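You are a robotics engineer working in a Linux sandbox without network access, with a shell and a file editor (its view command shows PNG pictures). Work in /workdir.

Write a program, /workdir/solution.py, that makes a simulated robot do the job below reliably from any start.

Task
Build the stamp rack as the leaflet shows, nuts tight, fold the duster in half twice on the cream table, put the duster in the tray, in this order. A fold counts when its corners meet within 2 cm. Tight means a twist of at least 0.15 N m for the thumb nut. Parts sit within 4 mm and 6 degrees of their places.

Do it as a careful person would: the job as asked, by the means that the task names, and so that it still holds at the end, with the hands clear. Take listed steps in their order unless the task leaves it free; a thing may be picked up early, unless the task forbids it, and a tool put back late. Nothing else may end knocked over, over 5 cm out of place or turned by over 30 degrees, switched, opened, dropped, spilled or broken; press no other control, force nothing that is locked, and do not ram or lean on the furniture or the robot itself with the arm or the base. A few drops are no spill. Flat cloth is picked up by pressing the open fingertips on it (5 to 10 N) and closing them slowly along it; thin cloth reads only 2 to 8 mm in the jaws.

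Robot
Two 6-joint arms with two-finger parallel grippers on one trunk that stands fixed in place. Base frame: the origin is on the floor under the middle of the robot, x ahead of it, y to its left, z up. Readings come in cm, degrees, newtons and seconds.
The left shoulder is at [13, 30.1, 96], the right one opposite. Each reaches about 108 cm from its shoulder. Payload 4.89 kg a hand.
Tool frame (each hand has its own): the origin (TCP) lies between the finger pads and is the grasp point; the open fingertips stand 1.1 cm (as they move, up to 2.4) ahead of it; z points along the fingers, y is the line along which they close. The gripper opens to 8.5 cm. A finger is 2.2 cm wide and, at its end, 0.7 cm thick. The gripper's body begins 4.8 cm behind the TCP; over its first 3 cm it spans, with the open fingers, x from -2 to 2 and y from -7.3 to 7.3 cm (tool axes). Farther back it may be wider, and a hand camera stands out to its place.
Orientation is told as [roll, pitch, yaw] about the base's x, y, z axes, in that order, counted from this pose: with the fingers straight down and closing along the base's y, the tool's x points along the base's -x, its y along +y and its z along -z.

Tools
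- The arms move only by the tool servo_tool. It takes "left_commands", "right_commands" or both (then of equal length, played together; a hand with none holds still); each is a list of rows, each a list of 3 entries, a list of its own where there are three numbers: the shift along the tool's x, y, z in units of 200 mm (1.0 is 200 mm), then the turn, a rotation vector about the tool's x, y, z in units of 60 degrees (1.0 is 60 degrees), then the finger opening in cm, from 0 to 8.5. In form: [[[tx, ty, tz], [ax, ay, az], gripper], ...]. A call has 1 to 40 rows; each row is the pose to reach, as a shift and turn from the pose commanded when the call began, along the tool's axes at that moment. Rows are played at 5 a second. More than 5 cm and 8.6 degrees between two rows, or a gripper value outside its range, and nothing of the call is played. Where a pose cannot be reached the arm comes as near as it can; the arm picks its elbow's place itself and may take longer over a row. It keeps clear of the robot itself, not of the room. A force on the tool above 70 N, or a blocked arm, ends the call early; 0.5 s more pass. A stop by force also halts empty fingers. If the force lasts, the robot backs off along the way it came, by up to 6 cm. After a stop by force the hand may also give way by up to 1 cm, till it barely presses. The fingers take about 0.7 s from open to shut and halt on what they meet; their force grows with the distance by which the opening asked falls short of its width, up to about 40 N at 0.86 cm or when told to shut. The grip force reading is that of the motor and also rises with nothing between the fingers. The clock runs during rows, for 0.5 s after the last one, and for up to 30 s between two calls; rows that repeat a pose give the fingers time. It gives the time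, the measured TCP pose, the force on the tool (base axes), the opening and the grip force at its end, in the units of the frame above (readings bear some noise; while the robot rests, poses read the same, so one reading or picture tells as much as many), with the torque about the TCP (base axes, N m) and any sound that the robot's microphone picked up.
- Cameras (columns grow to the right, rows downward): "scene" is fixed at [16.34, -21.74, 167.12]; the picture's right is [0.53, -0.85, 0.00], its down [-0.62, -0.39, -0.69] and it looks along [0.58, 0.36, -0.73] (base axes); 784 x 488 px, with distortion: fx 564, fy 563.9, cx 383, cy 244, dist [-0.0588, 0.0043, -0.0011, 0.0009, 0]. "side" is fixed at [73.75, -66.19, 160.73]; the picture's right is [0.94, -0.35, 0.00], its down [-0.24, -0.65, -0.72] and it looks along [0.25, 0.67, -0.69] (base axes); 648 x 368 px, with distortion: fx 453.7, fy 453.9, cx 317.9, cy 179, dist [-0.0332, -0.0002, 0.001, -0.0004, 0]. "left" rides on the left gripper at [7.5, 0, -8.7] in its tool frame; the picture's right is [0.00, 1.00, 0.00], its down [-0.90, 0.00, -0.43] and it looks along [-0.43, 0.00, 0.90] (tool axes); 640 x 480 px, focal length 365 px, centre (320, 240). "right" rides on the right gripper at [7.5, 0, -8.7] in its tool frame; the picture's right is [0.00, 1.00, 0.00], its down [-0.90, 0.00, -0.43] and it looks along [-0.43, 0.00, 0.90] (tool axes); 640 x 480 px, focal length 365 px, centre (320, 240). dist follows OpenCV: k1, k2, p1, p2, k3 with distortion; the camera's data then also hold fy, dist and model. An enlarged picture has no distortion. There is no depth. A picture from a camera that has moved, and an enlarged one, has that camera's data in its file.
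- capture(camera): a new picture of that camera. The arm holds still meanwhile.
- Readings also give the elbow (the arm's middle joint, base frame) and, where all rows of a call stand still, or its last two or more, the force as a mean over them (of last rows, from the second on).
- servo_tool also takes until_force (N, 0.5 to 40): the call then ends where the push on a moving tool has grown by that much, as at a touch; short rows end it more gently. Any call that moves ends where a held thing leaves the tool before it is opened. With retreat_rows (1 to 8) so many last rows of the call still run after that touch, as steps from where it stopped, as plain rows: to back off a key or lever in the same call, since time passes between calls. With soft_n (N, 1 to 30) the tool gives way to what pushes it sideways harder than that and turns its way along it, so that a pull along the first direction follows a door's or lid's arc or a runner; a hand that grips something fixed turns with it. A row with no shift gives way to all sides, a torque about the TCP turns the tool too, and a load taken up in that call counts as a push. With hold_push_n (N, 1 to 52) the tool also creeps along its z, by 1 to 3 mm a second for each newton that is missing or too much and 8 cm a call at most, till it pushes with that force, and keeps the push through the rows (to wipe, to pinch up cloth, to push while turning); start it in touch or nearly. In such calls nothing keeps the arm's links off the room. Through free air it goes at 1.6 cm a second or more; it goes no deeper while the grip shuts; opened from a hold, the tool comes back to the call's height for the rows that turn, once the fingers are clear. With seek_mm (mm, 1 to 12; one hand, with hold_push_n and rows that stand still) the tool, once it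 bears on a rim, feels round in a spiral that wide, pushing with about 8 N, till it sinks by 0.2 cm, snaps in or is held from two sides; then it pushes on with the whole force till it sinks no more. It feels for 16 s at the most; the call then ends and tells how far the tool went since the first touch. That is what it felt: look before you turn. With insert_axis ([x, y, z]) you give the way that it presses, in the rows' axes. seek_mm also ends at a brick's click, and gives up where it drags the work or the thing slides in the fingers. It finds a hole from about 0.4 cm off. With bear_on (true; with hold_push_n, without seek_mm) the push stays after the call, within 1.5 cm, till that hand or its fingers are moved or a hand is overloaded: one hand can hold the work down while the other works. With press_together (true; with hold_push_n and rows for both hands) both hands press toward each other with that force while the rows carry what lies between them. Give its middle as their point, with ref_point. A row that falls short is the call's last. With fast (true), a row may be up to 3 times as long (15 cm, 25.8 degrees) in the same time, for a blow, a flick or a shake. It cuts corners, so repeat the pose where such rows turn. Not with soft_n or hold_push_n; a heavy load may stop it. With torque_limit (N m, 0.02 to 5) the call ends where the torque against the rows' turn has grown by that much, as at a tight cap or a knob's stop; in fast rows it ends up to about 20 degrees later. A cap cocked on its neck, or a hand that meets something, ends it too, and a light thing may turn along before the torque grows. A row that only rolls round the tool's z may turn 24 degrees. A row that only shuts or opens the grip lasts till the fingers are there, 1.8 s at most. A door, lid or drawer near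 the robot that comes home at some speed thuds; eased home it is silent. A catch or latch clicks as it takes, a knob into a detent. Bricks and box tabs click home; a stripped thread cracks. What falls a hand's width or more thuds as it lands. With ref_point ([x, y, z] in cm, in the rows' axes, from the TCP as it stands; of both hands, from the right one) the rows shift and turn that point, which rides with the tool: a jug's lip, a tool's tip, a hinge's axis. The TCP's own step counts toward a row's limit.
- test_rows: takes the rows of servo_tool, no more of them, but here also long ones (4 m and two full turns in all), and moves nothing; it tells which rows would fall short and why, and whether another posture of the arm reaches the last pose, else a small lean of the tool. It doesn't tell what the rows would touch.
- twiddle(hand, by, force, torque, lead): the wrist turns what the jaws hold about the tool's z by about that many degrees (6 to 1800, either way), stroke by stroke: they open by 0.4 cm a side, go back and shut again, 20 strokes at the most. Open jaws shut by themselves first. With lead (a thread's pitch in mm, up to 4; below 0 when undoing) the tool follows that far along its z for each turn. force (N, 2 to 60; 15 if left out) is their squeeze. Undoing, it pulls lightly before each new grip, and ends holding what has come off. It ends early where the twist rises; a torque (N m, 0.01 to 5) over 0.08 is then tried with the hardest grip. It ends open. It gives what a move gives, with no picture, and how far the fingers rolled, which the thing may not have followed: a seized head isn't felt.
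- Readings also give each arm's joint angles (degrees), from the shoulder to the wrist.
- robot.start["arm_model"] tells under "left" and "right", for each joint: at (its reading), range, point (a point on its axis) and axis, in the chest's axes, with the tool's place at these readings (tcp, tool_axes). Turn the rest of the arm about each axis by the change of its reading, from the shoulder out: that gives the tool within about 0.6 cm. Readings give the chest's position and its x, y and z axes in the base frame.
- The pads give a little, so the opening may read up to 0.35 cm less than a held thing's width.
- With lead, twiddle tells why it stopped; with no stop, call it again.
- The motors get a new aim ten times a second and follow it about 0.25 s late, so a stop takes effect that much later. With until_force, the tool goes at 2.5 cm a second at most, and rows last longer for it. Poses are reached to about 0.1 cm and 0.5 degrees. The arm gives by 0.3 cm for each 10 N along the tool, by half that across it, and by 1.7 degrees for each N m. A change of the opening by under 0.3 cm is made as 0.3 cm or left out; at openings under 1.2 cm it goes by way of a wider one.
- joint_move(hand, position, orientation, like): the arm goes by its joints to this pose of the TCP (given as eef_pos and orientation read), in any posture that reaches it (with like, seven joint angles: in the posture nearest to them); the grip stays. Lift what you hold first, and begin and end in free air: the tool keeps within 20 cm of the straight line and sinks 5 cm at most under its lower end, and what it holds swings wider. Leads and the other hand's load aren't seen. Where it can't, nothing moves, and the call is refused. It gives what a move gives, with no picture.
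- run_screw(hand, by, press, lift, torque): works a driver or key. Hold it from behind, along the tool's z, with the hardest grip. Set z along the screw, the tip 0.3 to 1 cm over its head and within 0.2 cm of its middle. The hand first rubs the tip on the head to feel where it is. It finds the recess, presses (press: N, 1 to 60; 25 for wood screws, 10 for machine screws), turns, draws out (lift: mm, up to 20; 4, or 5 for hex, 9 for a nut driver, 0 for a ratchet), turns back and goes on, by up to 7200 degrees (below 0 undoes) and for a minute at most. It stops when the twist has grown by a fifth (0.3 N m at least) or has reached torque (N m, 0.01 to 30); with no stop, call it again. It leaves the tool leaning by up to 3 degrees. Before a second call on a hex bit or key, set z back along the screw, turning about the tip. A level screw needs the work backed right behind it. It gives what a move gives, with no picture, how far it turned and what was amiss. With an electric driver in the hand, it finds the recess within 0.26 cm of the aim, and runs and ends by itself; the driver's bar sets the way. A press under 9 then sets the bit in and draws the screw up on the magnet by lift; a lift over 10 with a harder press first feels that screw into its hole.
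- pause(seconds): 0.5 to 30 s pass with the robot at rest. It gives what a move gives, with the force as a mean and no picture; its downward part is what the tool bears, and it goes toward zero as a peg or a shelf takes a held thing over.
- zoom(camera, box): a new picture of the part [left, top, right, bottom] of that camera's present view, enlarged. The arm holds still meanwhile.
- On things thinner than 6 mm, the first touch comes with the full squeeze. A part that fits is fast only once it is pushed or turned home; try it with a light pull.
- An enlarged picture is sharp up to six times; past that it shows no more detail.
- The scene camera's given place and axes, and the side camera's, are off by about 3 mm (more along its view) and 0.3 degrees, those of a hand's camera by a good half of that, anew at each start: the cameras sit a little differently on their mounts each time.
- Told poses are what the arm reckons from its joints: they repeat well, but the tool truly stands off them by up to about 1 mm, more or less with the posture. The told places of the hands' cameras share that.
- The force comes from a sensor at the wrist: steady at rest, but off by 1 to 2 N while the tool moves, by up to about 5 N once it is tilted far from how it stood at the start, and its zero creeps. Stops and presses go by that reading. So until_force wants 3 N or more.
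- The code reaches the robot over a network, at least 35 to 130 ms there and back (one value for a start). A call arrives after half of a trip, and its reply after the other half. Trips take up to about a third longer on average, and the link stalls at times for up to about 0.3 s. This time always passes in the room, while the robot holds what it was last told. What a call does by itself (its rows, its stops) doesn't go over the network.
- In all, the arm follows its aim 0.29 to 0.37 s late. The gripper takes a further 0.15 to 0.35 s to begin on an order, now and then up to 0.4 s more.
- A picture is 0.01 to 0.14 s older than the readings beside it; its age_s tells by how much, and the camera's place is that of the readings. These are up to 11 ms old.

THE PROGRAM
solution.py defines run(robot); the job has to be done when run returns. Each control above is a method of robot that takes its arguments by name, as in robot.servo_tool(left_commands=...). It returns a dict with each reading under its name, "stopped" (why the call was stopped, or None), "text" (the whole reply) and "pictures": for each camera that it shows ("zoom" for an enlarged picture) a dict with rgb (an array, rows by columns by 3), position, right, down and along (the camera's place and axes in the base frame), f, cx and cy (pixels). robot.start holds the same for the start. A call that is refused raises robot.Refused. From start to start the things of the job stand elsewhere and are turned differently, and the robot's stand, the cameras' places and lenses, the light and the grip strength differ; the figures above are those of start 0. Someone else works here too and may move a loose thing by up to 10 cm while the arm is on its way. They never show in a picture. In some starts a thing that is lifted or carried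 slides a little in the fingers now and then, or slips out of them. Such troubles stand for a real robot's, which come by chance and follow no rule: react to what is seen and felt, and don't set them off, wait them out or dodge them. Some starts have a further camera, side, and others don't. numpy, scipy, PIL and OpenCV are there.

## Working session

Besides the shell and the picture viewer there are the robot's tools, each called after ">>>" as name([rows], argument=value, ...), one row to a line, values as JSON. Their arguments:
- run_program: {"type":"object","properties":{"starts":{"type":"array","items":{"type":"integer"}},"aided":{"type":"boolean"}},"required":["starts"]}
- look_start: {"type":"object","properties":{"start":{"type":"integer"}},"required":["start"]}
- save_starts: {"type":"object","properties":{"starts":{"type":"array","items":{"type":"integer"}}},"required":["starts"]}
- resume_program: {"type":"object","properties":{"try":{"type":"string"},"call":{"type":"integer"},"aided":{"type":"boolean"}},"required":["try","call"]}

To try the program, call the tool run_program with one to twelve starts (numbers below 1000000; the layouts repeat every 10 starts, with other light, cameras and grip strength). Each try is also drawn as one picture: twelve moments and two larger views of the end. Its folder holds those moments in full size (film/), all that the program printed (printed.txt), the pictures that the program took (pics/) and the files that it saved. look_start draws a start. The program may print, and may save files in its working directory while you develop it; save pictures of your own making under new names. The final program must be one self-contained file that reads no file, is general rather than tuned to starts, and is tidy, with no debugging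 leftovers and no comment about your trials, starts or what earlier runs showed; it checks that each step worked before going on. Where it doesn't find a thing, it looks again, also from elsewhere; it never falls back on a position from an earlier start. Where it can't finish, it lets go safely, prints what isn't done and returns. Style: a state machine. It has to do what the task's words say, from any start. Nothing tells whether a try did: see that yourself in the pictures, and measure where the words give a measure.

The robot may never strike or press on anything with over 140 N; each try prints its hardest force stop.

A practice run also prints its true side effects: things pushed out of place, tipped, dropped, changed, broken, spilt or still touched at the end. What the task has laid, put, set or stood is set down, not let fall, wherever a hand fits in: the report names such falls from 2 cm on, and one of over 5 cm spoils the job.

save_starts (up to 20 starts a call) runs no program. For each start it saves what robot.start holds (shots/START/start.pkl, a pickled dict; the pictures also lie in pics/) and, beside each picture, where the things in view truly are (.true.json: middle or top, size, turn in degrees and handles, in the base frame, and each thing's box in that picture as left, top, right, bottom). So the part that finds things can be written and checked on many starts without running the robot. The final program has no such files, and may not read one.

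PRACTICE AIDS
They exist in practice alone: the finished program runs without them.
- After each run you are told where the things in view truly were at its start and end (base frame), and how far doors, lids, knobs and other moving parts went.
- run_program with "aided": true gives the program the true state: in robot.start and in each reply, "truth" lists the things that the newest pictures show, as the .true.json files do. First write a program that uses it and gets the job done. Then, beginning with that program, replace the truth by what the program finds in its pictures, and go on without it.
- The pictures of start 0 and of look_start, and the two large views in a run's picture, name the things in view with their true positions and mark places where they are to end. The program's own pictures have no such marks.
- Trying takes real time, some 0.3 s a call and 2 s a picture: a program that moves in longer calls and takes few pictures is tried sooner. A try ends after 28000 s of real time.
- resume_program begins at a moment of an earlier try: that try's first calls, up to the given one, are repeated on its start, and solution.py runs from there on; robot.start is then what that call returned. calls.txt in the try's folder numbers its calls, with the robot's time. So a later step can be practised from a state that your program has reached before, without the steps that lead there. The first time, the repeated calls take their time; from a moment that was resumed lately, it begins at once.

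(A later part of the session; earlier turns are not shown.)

>>> run_program(starts=[204,205,206,207,208,209,210,211,212,213,214,215], aided=true)

```text
start 204: the program ran to its end; ended at 1555 s after 934 calls; force stops 0; side effects: none; picture: runs/071_start204/film.png
truly, at the start (base frame, cm): stamp rack base middle [95.8, 41.5, 75.1], turned -93.0 degrees; small ink pad middle [98.2, 61.9, 74.8], turned -83.0 degrees; rack post middle [86.5, 59.0, 80.0], turned -90.0 degrees; rack post middle [86.5, 41.0, 80.0], turned -90.0 degrees; slotted bar middle [72.5, 50.0, 76.9], turned -90.0 degrees; round stamp middle [85.5, 50.0, 78.5], turned -90.0 degrees; round stamp middle [99.4, 65.4, 76.4], turned 156.0 degrees; round stamp middle [85.5, 54.6, 78.5], turned -90.0 degrees; thumb nut middle [82.4, 41.0, 76.3], turned 107.0 degrees; thumb nut middle [64.9, 44.5, 74.7], turned -92.0 degrees; stamp knob middle [87.4, 36.5, 75.1], turned -120.0 degrees; stamp knob middle [79.0, 50.0, 76.7], turned 90.0 degrees; stamp knob middle [72.8, 29.5, 75.2], turned -137.0 degrees; duster middle [86.4, 9.7, 75.6], its own corners [[81.6, 0.6, 74.1], [77.9, 10.7, 74.1], [91.4, 14.9, 74.1], [97.9, 7.8, 74.4]], 33% lying open; cream table top [103.5, 19.0, 74.0], turned -90.0 degrees; duster tray top [86.6, -19.4, 74.4], turned -107.0 degrees
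truly, at the end (base frame, cm): stamp rack base middle [93.8, 43.5, 75.1], turned -90.0 degrees; small ink pad middle [93.8, 43.5, 76.4], turned 89.0 degrees; rack post middle [93.7, 52.2, 80.2], turned -92.0 degrees; rack post middle [93.8, 34.7, 80.2], turned -92.0 degrees; slotted bar middle [93.5, 43.5, 84.7], turned -90.0 degrees; round stamp middle [93.7, 48.5, 83.2], turned -87.0 degrees; round stamp middle [93.7, 43.5, 83.2], turned -91.0 degrees; round stamp middle [93.7, 38.5, 83.2], turned -90.0 degrees; thumb nut middle [93.8, 34.7, 85.7], turned 74.0 degrees; thumb nut middle [93.7, 52.2, 85.7], turned 145.0 degrees; stamp knob middle [93.7, 48.5, 86.4], turned 57.0 degrees; stamp knob middle [93.7, 43.5, 86.4], turned 165.0 degrees; stamp knob middle [93.7, 38.5, 86.4], turned 71.0 degrees; duster middle [89.4, -19.6, 74.8], its own corners [[82.1, -26.4, 74.8], [81.6, -26.4, 74.7], [81.9, -26.4, 74.5], [81.9, -26.0, 75.7]], 26% lying open; cream table top [103.5, 19.0, 74.0], turned -90.0 degrees; duster tray top [86.6, -19.4, 74.4], turned -107.0 degrees
[881 1424s] >> smoothed 24 864 35.7x24.8 [24.1 24.6 35.3 35.6 42.9 43.2]
[898 1477s] >> strip 426 36.1x12.5 [ 0.7  1.1 35.4 35.5 35.7 35.8]
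[914 1512s] >> packet 219 17.8x12.8 [0.5 0.5 0.6 1.  1.2 1.5]
[933 1552s] >> tray 211 17.5x12.8 [0.4 0.4 0.5 1.  1.1 1.3]
[934 1555s] >> The job is done.
[934 1555s] >> END real 1895 pics 279

start 205: the program ran to its end; ended at 962 s after 539 calls; force stops 0; side effects: none; picture: runs/071_start205/film.png
truly, at the start (base frame, cm): stamp rack base middle [91.3, 39.4, 75.1], turned -89.0 degrees; small ink pad middle [92.0, 58.9, 74.8], turned -76.0 degrees; rack post middle [81.5, 59.0, 80.0], turned -90.0 degrees; rack post middle [81.5, 41.0, 80.0], turned -90.0 degrees; slotted bar middle [67.5, 50.0, 76.9], turned -90.0 degrees; round stamp middle [80.5, 50.0, 78.5], turned -90.0 degrees; round stamp middle [85.2, 36.6, 75.6], turned -54.0 degrees; round stamp middle [80.5, 54.6, 78.5], turned -90.0 degrees; thumb nut middle [73.3, 64.3, 74.7], turned 36.0 degrees; thumb nut middle [95.7, 61.8, 74.7], turned -127.0 degrees; stamp knob middle [74.6, 31.4, 75.1], turned 179.0 degrees; stamp knob middle [74.0, 50.0, 76.7], turned 90.0 degrees; stamp knob middle [90.6, 52.9, 75.1], turned 164.0 degrees; duster middle [81.3, 7.0, 75.7], its own corners [[70.6, 1.3, 74.1], [73.6, 13.3, 75.0], [87.1, 8.0, 74.1], [81.7, -0.1, 76.6]], 34% lying open; cream table top [98.5, 19.0, 74.0], turned -90.0 degrees; duster tray top [78.1, -20.2, 74.4], turned -84.0 degrees
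truly, at the end (base frame, cm): stamp rack base middle [91.1, 39.5, 75.1], turned -89.0 degrees; small ink pad middle [91.1, 39.6, 76.4], turned -89.0 degrees; rack post middle [90.9, 48.3, 80.2], turned -91.0 degrees; rack post middle [91.3, 30.7, 80.2], turned -90.0 degrees; slotted bar middle [90.8, 39.6, 84.7], turned -89.0 degrees; round stamp middle [90.9, 44.5, 83.2], turned -85.0 degrees; round stamp middle [91.1, 39.5, 83.2], turned -87.0 degrees; round stamp middle [91.1, 34.5, 83.2], turned -85.0 degrees; thumb nut middle [91.3, 30.7, 85.7], turned -68.0 degrees; thumb nut middle [90.9, 48.3, 85.7], turned -156.0 degrees; stamp knob middle [90.9, 44.5, 86.4], turned -90.0 degrees; stamp knob middle [91.1, 39.5, 86.4], turned 166.0 degrees; stamp knob middle [91.1, 34.5, 86.4], turned -164.0 degrees; duster middle [80.9, -18.8, 74.8], its own corners [[77.0, -27.8, 74.5], [77.3, -28.4, 75.3], [77.6, -28.5, 75.1], [76.9, -28.3, 75.1]], 26% lying open; cream table top [98.5, 19.0, 74.0], turned -90.0 degrees; duster tray top [78.1, -20.2, 74.4], turned -84.0 degrees
[486 848s] >> view 24 747 35.8x21.7 [18.6 19.2 33.5 35.7 38.7 40. ]
[503 887s] >> strip 421 35.9x12.5 [ 0.6  1.4 35.3 35.4 35.4 35.5]
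[519 921s] >> packet 217 17.9x12.8 [0.3 0.4 0.6 0.8 1.  1. ]
[538 959s] >> tray 214 17.7x12.8 [0.4 0.5 0.7 0.8 1.  1.1]
[539 962s] >> The job is done.
[539 962s] >> END real 1361 pics 155

start 206: the program ran to its end; ended at 1026 s after 576 calls; force stops 0; side effects: none; picture: runs/071_start206/film.png
truly, at the start (base frame, cm): stamp rack base middle [92.4, 40.3, 75.1], turned -77.0 degrees; small ink pad middle [91.9, 64.5, 74.8], turned -65.0 degrees; rack post middle [81.5, 64.0, 80.0], turned -90.0 degrees; rack post middle [81.5, 46.0, 80.0], turned -90.0 degrees; slotted bar middle [67.5, 55.0, 76.9], turned -90.0 degrees; round stamp middle [80.5, 55.0, 78.5], turned -90.0 degrees; round stamp middle [69.5, 72.3, 76.9], turned 36.0 degrees; round stamp middle [80.5, 59.6, 78.5], turned -90.0 degrees; thumb nut middle [75.0, 64.5, 76.3], turned 90.0 degrees; thumb nut middle [77.7, 35.4, 74.7], turned -25.0 degrees; stamp knob middle [76.5, 72.7, 75.1], turned 9.0 degrees; stamp knob middle [74.0, 55.0, 76.7], turned 90.0 degrees; stamp knob middle [90.6, 69.9, 75.2], turned -154.0 degrees; duster middle [83.9, 16.7, 75.8], its own corners [[79.1, 6.0, 74.1], [74.8, 15.0, 74.7], [89.9, 22.7, 74.1], [93.0, 15.7, 74.1]], 31% lying open; cream table top [98.5, 24.0, 74.0], turned -90.0 degrees; duster tray top [78.1, -15.1, 74.4], turned -103.0 degrees
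truly, at the end (base frame, cm): stamp rack base middle [92.0, 40.6, 75.1], turned -77.0 degrees; small ink pad middle [92.0, 40.6, 76.4], turned -78.0 degrees; rack post middle [90.1, 49.2, 80.2], turned -80.0 degrees; rack post middle [93.9, 32.0, 80.2], turned -79.0 degrees; slotted bar middle [91.8, 40.5, 84.7], turned -77.0 degrees; round stamp middle [90.9, 45.4, 83.2], turned -75.0 degrees; round stamp middle [92.0, 40.5, 83.2], turned -74.0 degrees; round stamp middle [93.0, 35.7, 83.2], turned -75.0 degrees; thumb nut middle [90.1, 49.2, 85.7], turned 70.0 degrees; thumb nut middle [93.9, 32.0, 85.7], turned -63.0 degrees; stamp knob middle [90.9, 45.4, 86.4], turned -98.0 degrees; stamp knob middle [92.0, 40.5, 86.4], turned -2.0 degrees; stamp knob middle [93.0, 35.7, 86.4], turned 178.0 degrees; duster middle [80.4, -15.3, 74.9], its own corners [[73.9, -22.7, 74.8], [73.1, -22.3, 74.7], [73.1, -22.5, 74.5], [73.1, -22.2, 75.1]], 26% lying open; cream table top [98.5, 24.0, 74.0], turned -90.0 degrees; duster tray top [78.1, -15.1, 74.4], turned -103.0 degrees
[523 900s] >> smoothed 24 845 35.6x25.0 [24.5 24.6 34.9 35.6 43.  43.1]
[540 949s] >> strip 423 36.0x12.4 [ 0.5  0.6 35.5 35.6 35.8 35.9]
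[556 983s] >> packet 215 17.6x12.8 [0.4 0.5 0.8 0.8 0.8 1.1]
[575 1023s] >> tray 213 17.4x12.7 [0.3 0.4 0.7 0.9 0.9 1. ]
[576 1026s] >> The job is done.
[576 1026s] >> END real 1458 pics 147

start 207: the program ran to its end; ended at 46 s after 48 calls; force stops 0; side effects: none; picture: runs/071_start207/film.png
truly, at the start (base frame, cm): stamp rack base middle [91.1, 51.8, 75.1], turned -93.0 degrees; small ink pad middle [90.8, 69.1, 74.8], turned -94.0 degrees; rack post middle [81.5, 69.0, 80.0], turned -90.0 degrees; rack post middle [81.5, 51.0, 80.0], turned -90.0 degrees; slotted bar middle [67.5, 60.0, 76.9], turned -90.0 degrees; round stamp middle [80.5, 60.0, 78.5], turned -90.0 degrees; round stamp middle [61.3, 59.9, 76.9], turned 66.0 degrees; round stamp middle [80.5, 64.6, 78.5], turned -90.0 degrees; thumb nut middle [93.1, 76.1, 74.7], turned 141.0 degrees; thumb nut middle [82.5, 54.9, 76.3], turned 74.0 degrees; stamp knob middle [78.8, 43.3, 75.1], turned 36.0 degrees; stamp knob middle [74.0, 60.0, 76.7], turned 90.0 degrees; stamp knob middle [77.8, 77.2, 75.1], turned -104.0 degrees; duster middle [85.2, 24.9, 75.8], its own corners [[79.4, 17.8, 74.1], [76.5, 26.5, 74.6], [91.5, 30.0, 74.1], [90.5, 14.0, 74.1]], 33% lying open; cream table top [98.5, 29.0, 74.0], turned -90.0 degrees; duster tray top [80.0, -9.5, 74.4], turned -87.0 degrees
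truly, at the end (base frame, cm): stamp rack base middle [91.1, 51.8, 75.1], turned -93.0 degrees; small ink pad middle [90.8, 69.1, 74.8], turned -94.0 degrees; rack post middle [81.5, 69.0, 80.0], turned -90.0 degrees; rack post middle [81.5, 51.0, 80.0], turned -90.0 degrees; slotted bar middle [67.5, 60.0, 76.9], turned -90.0 degrees; round stamp middle [80.5, 60.0, 78.5], turned -90.0 degrees; round stamp middle [61.3, 59.9, 76.9], turned 66.0 degrees; round stamp middle [80.5, 64.6, 78.5], turned -90.0 degrees; thumb nut middle [93.1, 76.1, 74.7], turned 141.0 degrees; thumb nut middle [82.5, 54.9, 76.3], turned 74.0 degrees; stamp knob middle [78.8, 43.3, 75.1], turned 36.0 degrees; stamp knob middle [74.0, 60.0, 76.7], turned 90.0 degrees; stamp knob middle [77.8, 77.2, 75.1], turned -104.0 degrees; duster middle [85.2, 24.9, 75.8], its own corners [[79.4, 17.8, 74.1], [76.5, 26.5, 74.6], [91.5, 30.0, 74.1], [90.5, 14.0, 74.1]], 33% lying open; cream table top [98.5, 29.0, 74.0], turned -90.0 degrees; duster tray top [80.0, -9.5, 74.4], turned -87.0 degrees
[38 35s] >> survey: the kit's board is not in sight
[41 38s] >> survey: the kit's board is not in sight
[44 42s] >> survey: the kit's board is not in sight
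[47 44s] >> survey: the kit's board is not in sight
[48 46s] >> Not done: build the stamp rack, fold the duster twice, put the duster in the tray.
[48 46s] >> END real 49 pics 24

start 208: the program ran to its end; ended at 2208 s after 1066 calls; force stops 0; side effects: none; picture: runs/071_start208/film.png
truly, at the start (base frame, cm): stamp rack base middle [94.6, 53.1, 75.1], turned -90.0 degrees; small ink pad middle [90.1, 70.1, 74.8], turned -88.0 degrees; rack post middle [81.5, 74.0, 80.0], turned -90.0 degrees; rack post middle [81.5, 56.0, 80.0], turned -90.0 degrees; slotted bar middle [67.5, 65.0, 76.9], turned -90.0 degrees; round stamp middle [80.5, 65.0, 78.5], turned -90.0 degrees; round stamp middle [76.0, 50.6, 76.9], turned -86.0 degrees; round stamp middle [80.5, 69.6, 78.5], turned -90.0 degrees; thumb nut middle [91.9, 79.8, 74.7], turned -64.0 degrees; thumb nut middle [60.9, 66.4, 74.7], turned 48.0 degrees; stamp knob middle [68.1, 79.3, 75.1], turned 76.0 degrees; stamp knob middle [74.0, 65.0, 76.7], turned 90.0 degrees; stamp knob middle [84.4, 82.6, 75.1], turned -4.0 degrees; duster middle [78.7, 22.1, 76.0], its own corners [[72.4, 17.9, 74.1], [71.4, 27.4, 75.8], [83.4, 24.0, 74.1], [86.2, 13.7, 74.1]], 31% lying open; cream table top [98.5, 34.0, 74.0], turned -90.0 degrees; duster tray top [76.2, -5.1, 74.4], turned -70.0 degrees
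truly, at the end (base frame, cm): stamp rack base middle [91.2, 54.1, 75.1], turned -89.0 degrees; small ink pad middle [91.2, 54.2, 76.4], turned -89.0 degrees; rack post middle [91.1, 62.9, 80.2], turned -91.0 degrees; rack post middle [91.3, 45.4, 80.2], turned -91.0 degrees; slotted bar middle [91.0, 54.1, 84.7], turned -89.0 degrees; round stamp middle [91.1, 59.1, 83.2], turned -86.0 degrees; round stamp middle [91.2, 54.1, 83.2], turned -86.0 degrees; round stamp middle [91.3, 49.0, 83.2], turned -88.0 degrees; thumb nut middle [91.1, 62.9, 85.7], turned -121.0 degrees; thumb nut middle [91.3, 45.4, 85.7], turned 3.0 degrees; stamp knob middle [91.2, 54.1, 86.4], turned 76.0 degrees; stamp knob middle [91.1, 59.1, 86.4], turned 149.0 degrees; stamp knob middle [91.3, 49.0, 86.4], turned -72.0 degrees; duster middle [77.8, -3.3, 74.9], its own corners [[76.3, -13.0, 75.3], [76.7, -13.6, 74.5], [76.9, -13.9, 74.6], [75.6, -12.4, 75.4]], 27% lying open; cream table top [98.5, 34.0, 74.0], turned -90.0 degrees; duster tray top [76.4, -5.4, 74.4], turned -71.0 degrees
[1013 2087s] >> smoothed 24 823 35.6x24.6 [22.3 24.6 34.2 35.  41.2 42.4]
[1030 2128s] >> strip 420 35.8x12.4 [ 0.6  1.4 34.1 34.5 35.2 35.6]
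[1046 2166s] >> packet 213 17.7x12.7 [0.5 0.8 1.  1.7 2.2 2.4]
[1065 2205s] >> tray 213 17.8x12.7 [0.4 0.9 1.1 1.3 1.9 2.1]
[1066 2208s] >> The job is done.
[1066 2208s] >> END real 4082 pics 282

start 209: the program ran to its end; ended at 903 s after 508 calls; force stops 0; side effects: none; picture: runs/071_start209/film.png
truly, at the start (base frame, cm): stamp rack base middle [93.0, 42.6, 75.1], turned -104.0 degrees; small ink pad middle [90.2, 64.2, 74.8], turned -74.0 degrees; rack post middle [81.5, 64.0, 80.0], turned -90.0 degrees; rack post middle [81.5, 46.0, 80.0], turned -90.0 degrees; slotted bar middle [67.5, 55.0, 76.9], turned -90.0 degrees; round stamp middle [80.5, 55.0, 78.5], turned -90.0 degrees; round stamp middle [74.0, 39.4, 76.9], turned 53.0 degrees; round stamp middle [80.5, 59.6, 78.5], turned -90.0 degrees; thumb nut middle [77.6, 65.6, 76.3], turned 49.0 degrees; thumb nut middle [88.7, 73.3, 74.7], turned 46.0 degrees; stamp knob middle [81.2, 37.2, 75.1], turned 55.0 degrees; stamp knob middle [74.0, 55.0, 76.7], turned 90.0 degrees; stamp knob middle [99.5, 67.4, 75.1], turned -52.0 degrees; duster middle [86.3, 14.2, 75.4], its own corners [[81.3, 7.6, 74.1], [78.2, 16.0, 76.4], [91.8, 19.6, 74.1], [96.5, 11.1, 74.1]], 32% lying open; cream table top [98.5, 24.0, 74.0], turned -90.0 degrees; duster tray top [81.6, -14.4, 74.4], turned -73.0 degrees
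truly, at the end (base frame, cm): stamp rack base middle [92.5, 42.7, 75.1], turned -104.0 degrees; small ink pad middle [92.5, 42.7, 76.4], turned -104.0 degrees; rack post middle [94.7, 51.2, 80.2], turned -106.0 degrees; rack post middle [90.4, 34.2, 80.2], turned -106.0 degrees; slotted bar middle [92.3, 42.8, 84.7], turned -104.0 degrees; round stamp middle [93.7, 47.5, 83.2], turned -101.0 degrees; round stamp middle [92.5, 42.7, 83.2], turned -101.0 degrees; round stamp middle [91.2, 37.8, 83.2], turned -101.0 degrees; thumb nut middle [94.7, 51.2, 85.7], turned 36.0 degrees; thumb nut middle [90.4, 34.2, 85.7], turned -43.0 degrees; stamp knob middle [93.7, 47.5, 86.4], turned 131.0 degrees; stamp knob middle [92.5, 42.7, 86.4], turned 152.0 degrees; stamp knob middle [91.2, 37.8, 86.4], turned -6.0 degrees; duster middle [84.0, -12.2, 74.8], its own corners [[81.4, -22.3, 74.6], [81.9, -21.8, 74.8], [81.8, -22.2, 75.0], [81.3, -21.8, 74.5]], 26% lying open; cream table top [98.5, 24.0, 74.0], turned -90.0 degrees; duster tray top [81.6, -14.4, 74.4], turned -73.0 degrees
[455 786s] >> view 22 701 35.4x21.5 [14.4 19.5 34.1 35.4 38.1 39.1]
[472 828s] >> strip 427 36.1x12.5 [ 1.1  1.5 34.6 35.3 35.4 36.1]
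[488 862s] >> packet 221 17.9x12.8 [0.5 0.7 0.7 0.8 1.  1.2]
[507 900s] >> tray 213 17.6x12.7 [0.5 0.5 0.6 0.7 0.7 0.8]
[508 903s] >> The job is done.
[508 903s] >> END real 1375 pics 142

start 210: the program ran to its end; ended at 1128 s after 657 calls; force stops 0; side effects: none; picture: runs/071_start210/film.png
truly, at the start (base frame, cm): stamp rack base middle [90.7, 48.0, 75.1], turned -90.0 degrees; small ink pad middle [90.5, 68.0, 74.8], turned -90.0 degrees; rack post middle [81.5, 69.0, 80.0], turned -90.0 degrees; rack post middle [81.5, 51.0, 80.0], turned -90.0 degrees; slotted bar middle [67.5, 60.0, 76.9], turned -90.0 degrees; round stamp middle [80.5, 60.0, 78.5], turned -90.0 degrees; round stamp middle [73.7, 43.9, 76.9], turned -76.0 degrees; round stamp middle [80.5, 64.6, 78.5], turned -90.0 degrees; thumb nut middle [83.6, 73.4, 74.7], turned -115.0 degrees; thumb nut middle [62.2, 51.2, 74.7], turned -169.0 degrees; stamp knob middle [87.6, 62.7, 75.1], turned -34.0 degrees; stamp knob middle [74.0, 60.0, 76.7], turned 90.0 degrees; stamp knob middle [76.1, 52.8, 76.7], turned -120.0 degrees; duster middle [82.4, 24.0, 75.9], its own corners [[76.5, 17.2, 74.1], [73.1, 26.1, 75.0], [86.7, 27.1, 74.1], [90.4, 15.4, 74.1]], 32% lying open; cream table top [98.5, 29.0, 74.0], turned -90.0 degrees; duster tray top [82.2, -10.0, 74.4], turned -65.0 degrees
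truly, at the end (base frame, cm): stamp rack base middle [90.4, 48.2, 75.1], turned -90.0 degrees; small ink pad middle [90.3, 48.2, 76.4], turned -90.0 degrees; rack post middle [90.4, 57.0, 80.2], turned -92.0 degrees; rack post middle [90.4, 39.4, 80.2], turned -92.0 degrees; slotted bar middle [90.1, 48.2, 84.7], turned -90.0 degrees; round stamp middle [90.4, 53.2, 83.2], turned -86.0 degrees; round stamp middle [90.4, 48.1, 83.2], turned -89.0 degrees; round stamp middle [90.4, 43.2, 83.2], turned -87.0 degrees; thumb nut middle [90.4, 57.0, 85.7], turned 152.0 degrees; thumb nut middle [90.4, 39.4, 85.7], turned 173.0 degrees; stamp knob middle [90.4, 43.2, 86.4], turned 86.0 degrees; stamp knob middle [90.4, 53.2, 86.4], turned 149.0 degrees; stamp knob middle [90.4, 48.1, 86.4], turned -30.0 degrees; duster middle [83.8, -8.2, 74.8], its own corners [[83.5, -18.0, 74.8], [83.6, -18.5, 74.7], [83.4, -18.2, 74.5], [83.1, -18.2, 75.0]], 27% lying open; cream table top [98.5, 29.0, 74.0], turned -90.0 degrees; duster tray top [82.2, -10.0, 74.4], turned -65.0 degrees
[604 1006s] >> smoothed 24 852 35.6x24.9 [24.5 24.7 34.6 35.5 42.4 43.2]
[621 1051s] >> strip 430 36.2x12.6 [ 0.5  1.  35.1 35.2 35.4 35.5]
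[637 1086s] >> packet 216 17.7x12.8 [0.4 0.5 0.6 0.7 0.7 0.9]
[656 1125s] >> tray 211 17.4x12.7 [0.4 0.4 0.5 0.5 0.6 0.7]
[657 1128s] >> The job is done.
[657 1128s] >> END real 1553 pics 146

start 211: the program ran to its end; ended at 1500 s after 858 calls; force stops 0; side effects: none; picture: runs/071_start211/film.png
truly, at the start (base frame, cm): stamp rack base middle [95.4, 47.2, 75.1], turned -90.0 degrees; small ink pad middle [97.6, 66.0, 74.8], turned -70.0 degrees; rack post middle [86.5, 64.0, 80.0], turned -90.0 degrees; rack post middle [86.5, 46.0, 80.0], turned -90.0 degrees; slotted bar middle [72.5, 55.0, 76.9], turned -90.0 degrees; round stamp middle [85.5, 55.0, 78.5], turned -90.0 degrees; round stamp middle [78.8, 63.8, 78.5], turned 44.0 degrees; round stamp middle [85.5, 59.6, 78.5], turned -90.0 degrees; thumb nut middle [74.1, 39.8, 74.7], turned 69.0 degrees; thumb nut middle [85.4, 39.1, 74.7], turned -43.0 degrees; stamp knob middle [97.0, 71.3, 75.1], turned 21.0 degrees; stamp knob middle [79.0, 55.0, 76.7], turned 90.0 degrees; stamp knob middle [65.2, 52.0, 75.1], turned -142.0 degrees; duster middle [83.2, 11.2, 75.8], its own corners [[77.2, 2.1, 74.1], [75.4, 13.2, 75.9], [88.6, 15.6, 74.1], [93.4, 7.1, 74.4]], 29% lying open; cream table top [103.5, 24.0, 74.0], turned -90.0 degrees; duster tray top [81.7, -15.4, 74.4], turned -84.0 degrees
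truly, at the end (base frame, cm): stamp rack base middle [93.6, 44.9, 75.1], turned -91.0 degrees; small ink pad middle [93.6, 44.8, 76.4], turned 89.0 degrees; rack post middle [93.7, 53.7, 80.2], turned -93.0 degrees; rack post middle [93.5, 36.1, 80.2], turned -93.0 degrees; slotted bar middle [93.4, 44.9, 84.7], turned -91.0 degrees; round stamp middle [93.8, 49.8, 83.2], turned -94.0 degrees; round stamp middle [93.6, 44.9, 83.2], turned -94.0 degrees; round stamp middle [93.6, 39.8, 83.2], turned -88.0 degrees; thumb nut middle [93.5, 36.1, 85.7], turned -26.0 degrees; thumb nut middle [93.7, 53.7, 85.7], turned -94.0 degrees; stamp knob middle [93.6, 44.9, 86.4], turned 95.0 degrees; stamp knob middle [93.6, 39.8, 86.4], turned -78.0 degrees; stamp knob middle [93.8, 49.8, 86.4], turned -83.0 degrees; duster middle [84.6, -14.5, 74.8], its own corners [[79.9, -23.5, 74.5], [79.5, -23.1, 74.9], [80.1, -23.5, 74.8], [79.7, -23.3, 74.6]], 26% lying open; cream table top [103.5, 24.0, 74.0], turned -90.0 degrees; duster tray top [81.7, -15.4, 74.4], turned -84.0 degrees
[805 1386s] >> smoothed 24 796 35.6x24.6 [18.  24.7 34.1 35.6 38.7 42.6]
[822 1426s] >> strip 420 36.1x12.5 [ 0.3  0.9 35.1 35.4 35.8 36.1]
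[838 1459s] >> packet 221 18.0x13.1 [0.3 0.5 0.7 0.8 0.9 1.4]
[857 1497s] >> tray 211 17.6x12.7 [0.3 0.4 0.4 0.5 0.7 0.7]
[858 1500s] >> The job is done.
[858 1500s] >> END real 2364 pics 245

start 212: the program ran to its end; ended at 1370 s after 735 calls; force stops 0; side effects: none; picture: runs/071_start212/film.png
truly, at the start (base frame, cm): stamp rack base middle [94.9, 41.6, 75.1], turned -91.0 degrees; small ink pad middle [89.6, 62.4, 74.8], turned -101.0 degrees; rack post middle [81.5, 64.0, 80.0], turned -90.0 degrees; rack post middle [81.5, 46.0, 80.0], turned -90.0 degrees; slotted bar middle [67.5, 55.0, 76.9], turned -90.0 degrees; round stamp middle [80.5, 55.0, 78.5], turned -90.0 degrees; round stamp middle [86.8, 53.0, 75.4], turned -180.0 degrees; round stamp middle [80.5, 59.6, 78.5], turned -90.0 degrees; thumb nut middle [71.3, 68.7, 75.2], turned 179.0 degrees; thumb nut middle [88.4, 72.0, 74.7], turned -73.0 degrees; stamp knob middle [76.8, 43.4, 76.7], turned 3.0 degrees; stamp knob middle [74.0, 55.0, 76.7], turned 90.0 degrees; stamp knob middle [60.2, 53.9, 75.1], turned 81.0 degrees; duster middle [86.0, 9.7, 76.0], its own corners [[78.9, 2.6, 74.1], [79.4, 14.1, 76.5], [92.1, 12.5, 74.1], [92.6, 1.4, 74.2]], 29% lying open; cream table top [98.5, 24.0, 74.0], turned -90.0 degrees; duster tray top [77.7, -13.9, 74.4], turned -51.0 degrees
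truly, at the end (base frame, cm): stamp rack base middle [94.5, 42.1, 75.1], turned -91.0 degrees; small ink pad middle [94.5, 42.1, 76.4], turned -91.0 degrees; rack post middle [94.7, 50.9, 80.2], turned -93.0 degrees; rack post middle [94.4, 33.3, 80.2], turned -93.0 degrees; slotted bar middle [94.3, 42.1, 84.7], turned -91.0 degrees; round stamp middle [94.5, 47.1, 83.2], turned -89.0 degrees; round stamp middle [94.5, 42.0, 83.2], turned -93.0 degrees; round stamp middle [94.4, 37.0, 83.2], turned -89.0 degrees; thumb nut middle [94.7, 50.9, 85.7], turned 146.0 degrees; thumb nut middle [94.4, 33.3, 85.7], turned -121.0 degrees; stamp knob middle [94.5, 47.1, 86.4], turned 77.0 degrees; stamp knob middle [94.4, 37.0, 86.4], turned 163.0 degrees; stamp knob middle [94.5, 42.0, 86.4], turned 141.0 degrees; duster middle [78.6, -12.0, 75.1], its own corners [[81.2, -21.6, 75.1], [81.3, -22.0, 74.5], [81.9, -21.4, 74.5], [80.3, -21.8, 75.8]], 26% lying open; cream table top [98.5, 24.0, 74.0], turned -90.0 degrees; duster tray top [77.7, -13.9, 74.4], turned -51.0 degrees
[682 1253s] >> smoothed 24 840 35.1x24.7 [23.8 24.3 34.6 35.4 42.4 42.6]
[699 1297s] >> strip 424 36.5x12.5 [ 1.1  1.7 35.  35.1 35.3 35.4]
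[715 1331s] >> packet 218 17.8x12.7 [1.  1.  1.  1.2 1.7 2.1]
[734 1368s] >> tray 212 17.7x12.7 [0.7 0.8 0.9 1.2 1.7 2.1]
[735 1370s] >> The job is done.
[735 1370s] >> END real 2190 pics 193

start 213: the program ran to its end; ended at 1106 s after 611 calls; force stops 0; side effects: none; picture: runs/071_start213/film.png
truly, at the start (base frame, cm): stamp rack base middle [98.6, 39.3, 75.1], turned -97.0 degrees; small ink pad middle [95.9, 57.0, 74.8], turned -95.0 degrees; rack post middle [86.5, 59.0, 80.0], turned -90.0 degrees; rack post middle [86.5, 41.0, 80.0], turned -90.0 degrees; slotted bar middle [72.5, 50.0, 76.9], turned -90.0 degrees; round stamp middle [85.5, 50.0, 78.5], turned -90.0 degrees; round stamp middle [75.9, 35.8, 76.9], turned -66.0 degrees; round stamp middle [85.5, 54.6, 78.5], turned -90.0 degrees; thumb nut middle [88.6, 34.5, 74.7], turned 10.0 degrees; thumb nut middle [79.2, 63.9, 75.2], turned -6.0 degrees; stamp knob middle [82.5, 31.0, 75.1], turned 129.0 degrees; stamp knob middle [79.0, 50.0, 76.7], turned 90.0 degrees; stamp knob middle [94.5, 63.5, 75.1], turned 15.0 degrees; duster middle [92.5, 12.8, 75.7], its own corners [[87.4, 2.7, 74.1], [84.5, 14.2, 76.2], [95.0, 18.3, 74.1], [104.7, 8.1, 74.5]], 36% lying open; cream table top [103.5, 19.0, 74.0], turned -90.0 degrees; duster tray top [85.1, -16.9, 74.4], turned -79.0 degrees
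truly, at the end (base frame, cm): stamp rack base middle [94.2, 39.6, 75.1], turned -92.0 degrees; small ink pad middle [94.2, 39.6, 76.4], turned -92.0 degrees; rack post middle [94.6, 48.4, 80.2], turned -95.0 degrees; rack post middle [93.8, 30.8, 80.2], turned -94.0 degrees; slotted bar middle [94.0, 39.6, 84.7], turned -92.0 degrees; round stamp middle [94.4, 44.6, 83.2], turned -89.0 degrees; round stamp middle [94.2, 39.7, 83.2], turned -95.0 degrees; round stamp middle [94.1, 34.6, 83.2], turned -90.0 degrees; thumb nut middle [93.8, 30.8, 85.7], turned 9.0 degrees; thumb nut middle [94.6, 48.4, 85.7], turned -20.0 degrees; stamp knob middle [94.2, 39.7, 86.4], turned -143.0 degrees; stamp knob middle [94.4, 44.6, 86.4], turned 163.0 degrees; stamp knob middle [94.1, 34.6, 86.4], turned 73.0 degrees; duster middle [87.3, -15.3, 74.8], its own corners [[84.4, -24.9, 75.4], [83.5, -24.8, 75.0], [84.0, -24.6, 74.5], [84.4, -24.7, 75.6]], 26% lying open; cream table top [103.5, 19.0, 74.0], turned -90.0 degrees; duster tray top [85.1, -16.7, 74.4], turned -79.0 degrees
[558 991s] >> smoothed 24 854 35.7x24.8 [24.2 24.4 34.5 35.5 42.6 42.6]
[575 1030s] >> strip 419 36.2x12.4 [ 0.6  1.1 35.2 35.2 35.3 35.3]
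[591 1065s] >> packet 218 18.1x12.8 [0.2 0.9 0.9 1.1 1.2 1.3]
[610 1103s] >> tray 214 17.7x12.7 [0.3 0.7 1.  1.  1.1 1.2]
[611 1106s] >> The job is done.
[611 1106s] >> END real 1737 pics 180

start 214: the program ran to its end; ended at 1096 s after 607 calls; force stops 0; side effects: none; picture: runs/071_start214/film.png
truly, at the start (base frame, cm): stamp rack base middle [95.8, 41.4, 75.1], turned -93.0 degrees; small ink pad middle [98.2, 61.9, 74.8], turned -83.0 degrees; rack post middle [86.5, 59.0, 80.0], turned -90.0 degrees; rack post middle [86.5, 41.0, 80.0], turned -90.0 degrees; slotted bar middle [72.5, 50.0, 76.9], turned -90.0 degrees; round stamp middle [85.5, 50.0, 78.5], turned -90.0 degrees; round stamp middle [99.4, 65.4, 76.4], turned 156.0 degrees; round stamp middle [85.5, 54.6, 78.5], turned -90.0 degrees; thumb nut middle [82.4, 41.0, 76.3], turned 107.0 degrees; thumb nut middle [64.9, 44.5, 74.7], turned -92.0 degrees; stamp knob middle [87.4, 36.5, 75.1], turned -120.0 degrees; stamp knob middle [79.0, 50.0, 76.7], turned 90.0 degrees; stamp knob middle [72.8, 29.5, 75.2], turned -137.0 degrees; duster middle [86.4, 9.7, 75.6], its own corners [[81.6, 0.6, 74.1], [77.9, 10.7, 74.1], [91.4, 14.9, 74.1], [97.9, 7.7, 74.4]], 33% lying open; cream table top [103.5, 19.0, 74.0], turned -90.0 degrees; duster tray top [86.6, -19.5, 74.4], turned -107.0 degrees
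truly, at the end (base frame, cm): stamp rack base middle [93.8, 42.5, 75.1], turned -90.0 degrees; small ink pad middle [93.8, 42.5, 76.4], turned 89.0 degrees; rack post middle [93.8, 51.2, 80.2], turned -93.0 degrees; rack post middle [93.7, 33.7, 80.2], turned -92.0 degrees; slotted bar middle [93.5, 42.4, 84.7], turned -90.0 degrees; round stamp middle [93.8, 47.5, 83.2], turned -91.0 degrees; round stamp middle [93.7, 42.4, 83.2], turned -89.0 degrees; round stamp middle [93.6, 37.3, 83.2], turned -89.0 degrees; thumb nut middle [93.8, 51.2, 85.7], turned 77.0 degrees; thumb nut middle [93.7, 33.7, 85.7], turned -124.0 degrees; stamp knob middle [93.8, 47.5, 86.4], turned 58.0 degrees; stamp knob middle [93.7, 42.4, 86.4], turned 167.0 degrees; stamp knob middle [93.6, 37.3, 86.4], turned 61.0 degrees; duster middle [89.0, -19.2, 74.8], its own corners [[81.6, -26.1, 74.5], [81.5, -25.8, 75.7], [81.4, -25.9, 75.0], [81.4, -26.2, 74.7]], 26% lying open; cream table top [103.5, 19.0, 74.0], turned -90.0 degrees; duster tray top [86.6, -19.5, 74.4], turned -107.0 degrees
[554 979s] >> smoothed 24 851 35.6x24.8 [23.2 24.7 34.3 35.7 41.7 43. ]
[571 1020s] >> strip 423 35.9x12.5 [ 0.9  1.1 35.4 35.4 35.5 35.5]
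[587 1054s] >> packet 220 17.8x12.8 [0.4 0.6 1.  1.  1.2 1.6]
[606 1093s] >> tray 213 17.6x12.7 [0.3 0.4 0.6 0.7 1.1 1.2]
[607 1096s] >> The job is done.
[607 1096s] >> END real 1593 pics 173

start 215: the program ran to its end; ended at 1052 s after 670 calls; force stops 0; side effects: none; picture: runs/071_start215/film.png
truly, at the start (base frame, cm): stamp rack base middle [91.3, 39.4, 75.1], turned -89.0 degrees; small ink pad middle [92.0, 58.9, 74.8], turned -76.0 degrees; rack post middle [81.5, 59.0, 80.0], turned -90.0 degrees; rack post middle [81.5, 41.0, 80.0], turned -90.0 degrees; slotted bar middle [67.5, 50.0, 76.9], turned -90.0 degrees; round stamp middle [80.5, 50.0, 78.5], turned -90.0 degrees; round stamp middle [85.2, 36.6, 75.6], turned -54.0 degrees; round stamp middle [80.5, 54.6, 78.5], turned -90.0 degrees; thumb nut middle [73.3, 64.3, 74.7], turned 36.0 degrees; thumb nut middle [95.7, 61.8, 74.7], turned -127.0 degrees; stamp knob middle [74.6, 31.4, 75.1], turned 179.0 degrees; stamp knob middle [74.0, 50.0, 76.7], turned 90.0 degrees; stamp knob middle [90.6, 52.9, 75.1], turned 164.0 degrees; duster middle [81.3, 7.0, 75.7], its own corners [[70.6, 1.3, 74.1], [73.6, 13.3, 75.0], [87.1, 8.0, 74.1], [81.7, -0.1, 76.6]], 34% lying open; cream table top [98.5, 19.0, 74.0], turned -90.0 degrees; duster tray top [78.1, -20.2, 74.4], turned -84.0 degrees
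truly, at the end (base frame, cm): stamp rack base middle [91.2, 39.5, 75.1], turned -89.0 degrees; small ink pad middle [91.2, 39.5, 76.4], turned -89.0 degrees; rack post middle [91.0, 48.3, 80.2], turned -91.0 degrees; rack post middle [91.4, 30.8, 80.2], turned -91.0 degrees; slotted bar middle [91.1, 39.5, 84.7], turned -89.0 degrees; round stamp middle [91.3, 44.5, 83.2], turned -86.0 degrees; round stamp middle [91.2, 39.4, 83.2], turned -85.0 degrees; round stamp middle [91.4, 34.6, 83.2], turned -86.0 degrees; thumb nut middle [91.4, 30.8, 85.7], turned -69.0 degrees; thumb nut middle [91.0, 48.3, 85.7], turned -155.0 degrees; stamp knob middle [91.3, 44.5, 86.4], turned -91.0 degrees; stamp knob middle [91.2, 39.4, 86.4], turned 167.0 degrees; stamp knob middle [91.0, 41.7, 86.1], turned 174.0 degrees; duster middle [81.3, 7.0, 75.7], its own corners [[70.6, 1.3, 74.1], [73.6, 13.3, 75.0], [87.1, 8.0, 74.1], [81.7, -0.1, 76.6]], 34% lying open; cream table top [98.5, 19.0, 74.0], turned -90.0 degrees; duster tray top [78.1, -20.2, 74.4], turned -84.0 degrees
[610 967s] >> assemble: the knob is no longer where it was
[631 996s] >> assemble: the next part is not in sight
[652 1026s] >> assemble: the next part is not in sight
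[669 1048s] >> assemble: the hand cannot get at the knob
[670 1052s] >> Not done: build the stamp rack, fold the duster twice, put the duster in the tray.
[670 1052s] >> END real 1170 pics 220
```

```bash
cd /workdir && cat runs/071_start207/log.txt | head -30; cat src/40_bench.py; cat dev.py | head -80
```

```text
[0 0s] == prepare
[21 18s] == survey
[23 20s] >> survey: the kit's board is not in sight
[23 20s] == regroup
[24 21s] == survey
[26 22s] >> survey: the kit's board is not in sight
[26 22s] == regroup
[27 24s] == survey
[29 26s] >> survey: the kit's board is not in sight
[29 26s] == regroup
[30 27s] == survey
[32 29s] >> survey: the kit's board is not in sight
[32 29s] == regroup
[33 30s] == survey
[35 32s] >> survey: the kit's board is not in sight
[35 32s] == regroup
[36 33s] == survey
[38 35s] >> survey: the kit's board is not in sight
[38 35s] == regroup
[39 36s] == survey
[41 38s] >> survey: the kit's board is not in sight
[41 38s] == regroup
[42 40s] == survey
[44 42s] >> survey: the kit's board is not in sight
[44 42s] == regroup
[45 43s] == survey
[47 44s] >> survey: the kit's board is not in sight
[47 44s] == give_up
[48 46s] >> Not done: build the stamp rack, fold the duster twice, put the duster in the tray.
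[48 46s] >> END real 49 pics 24
# ---------------------------------------------------------------- where the parts are

SURE = 0.42
RESTING_TILTS = {"post": (0, 90), "nut": (0, 90), "knob": (0, 180, 72), "stamp": (0, 98, 72)}
YAW_PERIODS = {"board": 180, "base": 180, "pad": 180, "post": 90, "bar": 360}
PACKED = {"bar": [(-6.8, 0.0, BOARD_TOP + 1.0)], "post": [(7.0, -9.0, 0.4), (7.0, 9.0, 0.4)]}
UPSIDE_DOWN = turn(X * 180)


def resting_rotations(part):
    """The ways in which a part may lie on something flat."""
    step = float(np.clip(65 / part.shape.radius, 6, 36))
    for tilt in RESTING_TILTS.get(part.kind, (0,)):
        period = 360 if tilt % 180 else YAW_PERIODS.get(part.kind, step)
        for share in stations(period, step):
            yield turn(Z * (share - 0.5) * period) @ turn(Y * tilt)


def outline_scores(shape, frame, shifts, views, others):
    """For each shift of a shape, how well the views show its colour inside a contrasting outline."""
    middle = apply(frame, shape.middle)
    total, count = np.zeros(len(shifts)), np.full(len(shifts), 12.0)
    for view in views:
        edges = visible_edges(shape, frame, view, others, False)
        rows = slice(None, None, len(edges.points) // 40 + 1)
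        pixels = edges.pixels[rows] + (view.project(middle + shifts) - view.project(middle))[:, None]
        band = edges.normals[rows] * view.scale(middle) * np.clip(0.1 * shape.radius, 0.28, 0.6)
        contrast = norm(pick_pixels(view.image, pixels + band) - pick_pixels(view.image, pixels - band))
        marks = 0.2 + 0.8 * np.tanh(contrast / 0.2)
        for colour in set(edges.colours[rows]):
            columns = edges.colours[rows] == colour
            inside, outside = (pick_pixels(view.likeness(colour), (pixels + side * band)[:, columns])
                               for side in (-1, 1))
            marks[:, columns] *= inside * (1 - 0.4 * outside)
        shown = pick_pixels(view.clear, pixels) > 0
        total += (marks * shown).sum(1)
        count += shown.sum(1)
    return total / count


def fits_nearby(shape, frame, views, others):
    """The likeliest fits of a shape that may have been slid by a hand's width and turned a little."""
    steps = np.arange(-12, 12.1, 0.6)
    shifts, found = np.array(list(itertools.product(steps, steps, [0]))), []
    for yaw in range(-30, 31, 3):
        turned = frame @ level((0, 0, 0), yaw)
        scores = outline_scores(shape, turned, shifts, views, others)
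        found.append((scores.max(), shifted(turned, shifts[scores.argmax()])))
    found.sort(key=lambda entry: -entry[0])
    return [fit_shape(shape, guess, views, SLIDING, COARSE, others) for _, guess in found[:5]]


def hole_evidence(frame, views):
    """Above zero if the views show a nut's hole at the foot of this pose, below zero if at its top."""
    evidence = 0.0
    for view, (z, face) in itertools.product(views, ((0.0, -1), (1.4, 1))):
        core, ring = (apply(frame, np.c_[circle(radius), np.full(16, z)]) for radius in (0.15, 0.7))
        facing = face * unit(view.eye - core[0]) @ frame[:3, 2]
        if facing > 0.2 and view.shows(ring).all():
            core, ring = (np.median(pick_pixels(view.image, view.project(p))[:, 0]) for p in (core, ring))
            evidence -= face * facing * np.clip(0.78 - core / ring, -0.2, 0.2)
    return evidence


class Bench:
    """What is known about the things on the table, and how to find them in pictures."""

    def __init__(self):
        self.board, self.base = Part("board", "oak"), Part("base", "walnut")
        self.parts = [self.board, self.base, Part("bar", "beech"), Part("post", "walnut"),
                      Part("post", "walnut"), Part("pad", "purple")]
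        self.parts += [Part("stamp", colour) for colour in SLOT_Y]
        self.parts += [Part("knob", "black") for _ in SLOT_Y] + [Part("nut", "brass") for _ in range(2)]
        self.heaps = np.zeros((0, 3))
        self.fixtures = []
        self.thorough = False

    def known(self, *without):
        return [part for part in self.parts if part.pose is not None and part not in without]

    @property
    def limits(self):
        """The low and high corner of the work area: from the table's edge to the leaflet."""
        if self.board.pose is None:
            return np.array([55.0, 20.0]), np.array([100.0, 90.0])
        return self.board.middle[:2] + (-15.0, -48.0), self.board.middle[:2] + (28.0, 28.0)

    def grid(self, pitch):
        low, high = self.limits
        xs, ys = np.meshgrid(*(np.arange(a, b, pitch) for a, b in zip(low, high)), indexing="ij")
        return np.stack([xs, ys, np.full(xs.shape, TABLE)], -1)

    def floor(self, points, *without):
        """The height of the flat surface that a thing at each point would rest on."""
        heights = np.full(np.shape(points)[:-1], TABLE)
        for part in self.known(*without):
            if part.kind in ("board", "base", "pad") and part.tilt < 6:
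                local, corner = apply(inverse(part.pose), points), 2 * part.shape.middle - part.shape.hull.min(0)
                top = part.pose[2, 3] + (BOARD_TOP if part is self.board else corner[2])
                over = (np.abs(local[..., :2]) < corner[:2]).all(-1)
                heights = np.where(over, np.maximum(heights, top), heights)
        return heights

    def map_heaps(self, views):
        """Mark the large heaps of cloth, which are obstacles and no parts."""
        grid = self.grid(1.0) + 2.0 * Z
        votes = sum(view.shows(grid) * np.maximum(view.colour_at("red", grid), view.colour_at("brass", grid))
                    for view in views)
        mask = (votes > 0.4 * np.maximum(sum(view.shows(grid) for view in views), 1)) & (self.floor(grid) == TABLE)
        mask = cv2.morphologyEx(mask.astype(np.uint8), cv2.MORPH_OPEN, np.ones((5, 5), np.uint8))
        self.heaps = grid[mask > 0]

    def patches(self, part, views, near, large):
        """Groups of places that show the part's colour and are not explained by a known part.

        Large ones, cut into tiles, are things of the same colour against which the part may lie.
        """
        pitch = 0.35 if part.round else 0.5 if part.shape.radius < 8 else 0.8
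        grid = self.grid(pitch)
        grid[..., 2] = self.floor(grid, part) + 1.3
        wanted = np.ones(grid.shape[:2], bool) if near is None else norm((grid - near)[..., :2]) < 1 + part.shape.radius
        others = [other for other in self.known(part) if other.middle[2] > TABLE + 1.5 or other.round
                  or other.colour == part.colour]
        votes, count = np.zeros(wanted.shape), np.zeros(wanted.shape)
        for view in views:
            shown = view.shows(grid)
            found = wanted & shown & (view.colour_at(part.colour, grid) > 0.5)
            lowered = grid[found] + 1.6 * unit(grid[found] - view.eye) * (not part.round)
            found[found] = ~hidden_by(others, lowered, view.eye, 0.1)
            votes, count = votes + found, count + shown
        mask = (votes > 0) & (votes >= 0.4 * count)
        mask = cv2.morphologyEx(binary_fill_holes(mask).astype(np.uint8), cv2.MORPH_OPEN, np.ones((2, 2), np.uint8))
        number, labels = cv2.connectedComponents(mask)
        groups = []
        for label in range(1, number):
            area = (labels == label).sum() * pitch ** 2
            if 0.45 * part.shape.radius < area and (area > (45 if part.round else 900)) == large:
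                grown = cv2.dilate((labels == label).astype(np.uint8), np.ones((3, 3), np.uint8))
                groups.append(grid[grown > 0])
        groups = sorted(groups, key=len, reverse=True)[:6]
        if not large:
            return groups
        tiles = [np.unique(group[:, :2] // 4, axis=0, return_inverse=True)[1].ravel() for group in groups]
        return [group[tile == k] for group, tile in zip(groups, tiles) for k in range(tile.max() + 1)]

    def guesses(self, part, views, near, large):
        """Rough poses of the part, the most likely first."""
        anchor = Z * 1.1 if part.kind == "stamp" else part.shape.middle
        found = []
        for places, rotation in itertools.product(self.patches(part, views, near, large), resting_rotations(part)):
            middle = places.mean(0)
            frame = pose(middle - rotation @ anchor, rotation)
            frame[2, 3] = middle[2] - 1.3 - (part.shape.hull @ rotation[2]).min()
            scores = outline_scores(part.shape, frame, places - middle, views, self.known(part, self.board))
            found.append((scores.max(), shifted(frame, places[scores.argmax()] - middle)))
        found.sort(key=lambda entry: -entry[0])
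        flat = [entry for entry in found[3:] if abs(entry[1][2, 2]) > 0.99]
        likeliest = found[:3 + 3 * large] + flat[:2 + 3 * large]
        return [frame for score, frame in likeliest if score > max(0.15, 0.6 * found[0][0])]

    def refine(self, part, frame, views, spans):
        """Fit a part from a rough pose; a pose that is not level has to fit clearly better."""
        others = self.known(part)
        if abs(frame[2, 2]) > 0.999:
            level_fit = fit_shape(part.shape, frame, views, SLIDING, spans, others)
            if part.round or level_fit.score > 0.6 or len(views) < 2:
                return level_fit
            fit = fit_shape(part.shape, level_fit.pose, views, FREE, spans, others)
            tipped = abs(fit.pose[2, 2]) < 0.997 and fit.score > level_fit.score + 0.08
            return fit if tipped else level_fit
        fit = fit_shape(part.shape, frame, views, FREE if len(views) > 1 else SLIDING, spans, others)
        hull = apply(fit.pose, part.shape.hull)
        gaps = hull[:, 2] - self.floor(0.8 * hull + 0.2 * hull.mean(0), part)
        return fit._replace(score=fit.score - 0.04 - 0.2 * np.clip(abs(gaps.min()) - 0.35, 0, 1))

    def search(self, part, views, near=None):
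        """Find a part in the views, in any pose. Returns whether it was found."""
        frames = [] if part.pose is None else [part.pose]
        if self.board.pose is not None and near is None:
            frames += [self.board.pose @ pose(place) for place in PACKED.get(part.kind, ())]
        fits = self.vacant(part, [self.refine(part, frame, views, FINE) for frame in frames])
        if part.round or not any(fit.score > SURE + 0.1 for fit in fits):
            fits += self.trials(part, views, near, large=False)
        if part.round and self.thorough and not any(fit.score > SURE + 0.1 for fit in fits):
            fits += [fit for fit in self.trials(part, views, near, large=True) if fit.score > SURE + 0.1]
        best = max(fits, key=lambda fit: fit.score, default=None)
        part.score = 0 if best is None else best.score  #DEV
        if best is None or best.score < SURE - 0.12:
            return False
        part.pose = best.pose
        if part.kind == "nut" and hole_evidence(part.pose, views) < 0:
            part.pose = part.pose @ pose(2 * part.shape.middle, UPSIDE_DOWN)
        return True

    def trials(self, part, views, near, large):
        return self.vacant(part, [self.refine(part, frame, views, COARSE[part.round:])
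                                  for frame in self.guesses(part, views, near, large)])

    def vacant(self, part, fits):
        """The fits that do not put the part where another one is."""
        others = self.known(part, self.base)
        return [fit for fit in fits if not any(
            (other.shape.depth(apply(inverse(other.pose) @ fit.pose, part.shape.core)) > 0).mean() > 0.3
            or norm(apply(fit.pose, part.shape.middle) - other.middle) < 1.2 for other in others)]

    def update(self, views):
        """Find every loose part anew."""
        loose = [part for part in self.parts if not part.fitted]
        for part in loose:
            if part.pose is not None and self.refine(part, part.pose, views, FINE).score < SURE:
                part.pose = None
        for part in loose:
            if part.pose is None:
                self.search(part, views)
        self.map_heaps(views)
import sys;sys.path.insert(0,'/workdir')
from core import *
import pickle,time,glob
from vis import hs,vs
np.set_printoptions(suppress=True,precision=2,linewidth=170)
def draw(view,items,others=(),sc=1,crop=None,flip=True,gain=1):
    im=np.clip(view.rgb[...,::-1]*float(gain),0,255).astype(np.uint8);x0=y0=0
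    if crop is not None:
        P,size,out=crop;c=view.project(P);h=size*view.scale(np.array(P))/2;sc=out/(2*h);x0,y0=c-h
    else: out=None
    M=np.array([[sc,0,-x0*sc],[0,sc,-y0*sc]],float);im=cv2.warpAffine(im,M,(out,out) if out else (int(640*sc),int(480*sc)),flags=cv2.INTER_CUBIC)
    for shape,fr in items:
        e=visible_edges(shape,fr,view,[o for o in others if o.pose is not fr],True)
        for p,o in zip(e.pixels,e.outline): cv2.circle(im,tuple(((p-(x0,y0))*sc).round().astype(int).tolist()),0 if sc<=1 else 1,(0,255,0) if o else(0,255,255),-1)
    return np.ascontiguousarray(im[::-1,::-1]) if flip else im
CAMAX=np.array([[0,1,0],[-0.903,0,-0.43],[-0.43,0,0.903]]);CAMAX=unit(CAMAX)
def tool_of(c):
    R=np.array([c['right'],c['down'],c['along']]).T@CAMAX;u,_,vt=np.linalg.svd(R);R=u@vt
    return pose(c['position']-R@CAMERA,R)
def W(c,sh=np.zeros(3),op=8.53,white=None): return View(c,tool_of(c),op,sh,white)
def unpack(d):
    v=View.__new__(View);v.__dict__.update({k:x for k,x in d.items() if k!='jpg'});v.rgb=cv2.imdecode(np.frombuffer(d['jpg'],np.uint8),1);v.maps={};return v
def load(run):
    return pickle.load(open(glob.glob(f'/workdir/runs/{run}/log.pkl')[0],'rb'))
def bench_at(e):
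    b=Bench();b.heaps=e['heaps']
    for p,f,k in zip(b.parts,e['poses'],e['fitted']): p.pose=None if f is None else f.copy();p.fitted=k
    return b,[unpack(v) for v in e['views']],(None if e['part'] is None else b.parts[e['part']])
ST0=pickle.load(open('/workdir/shots/0/start.pkl','rb'));LEFT=Arm('left',ST0);RIGHT=Arm('right',ST0)
def sheet(items,cols=4,sc=.6,out='/workdir/tmp/a.png'):
    ims=[]
    for run,ns in items:
        L=load(run)
        for n in ns:
            b,views,part=bench_at(L[n])
            for v in views:
                im=draw(v,[(p.shape,p.pose) for p in ([part] if part else b.known())],b.known(),sc=1.01)
                im=cv2.resize(im,None,fx=sc,fy=sc,interpolation=cv2.INTER_AREA);cv2.putText(im,f"{run[-3:]} #{n} {L[n]['label']}",(2,12),0,.45,(0,0,255));ims.append(im)
    cv2.imwrite(out,vs([hs(ims[i:i+cols]) for i in range(0,len(ims),cols)]))
```

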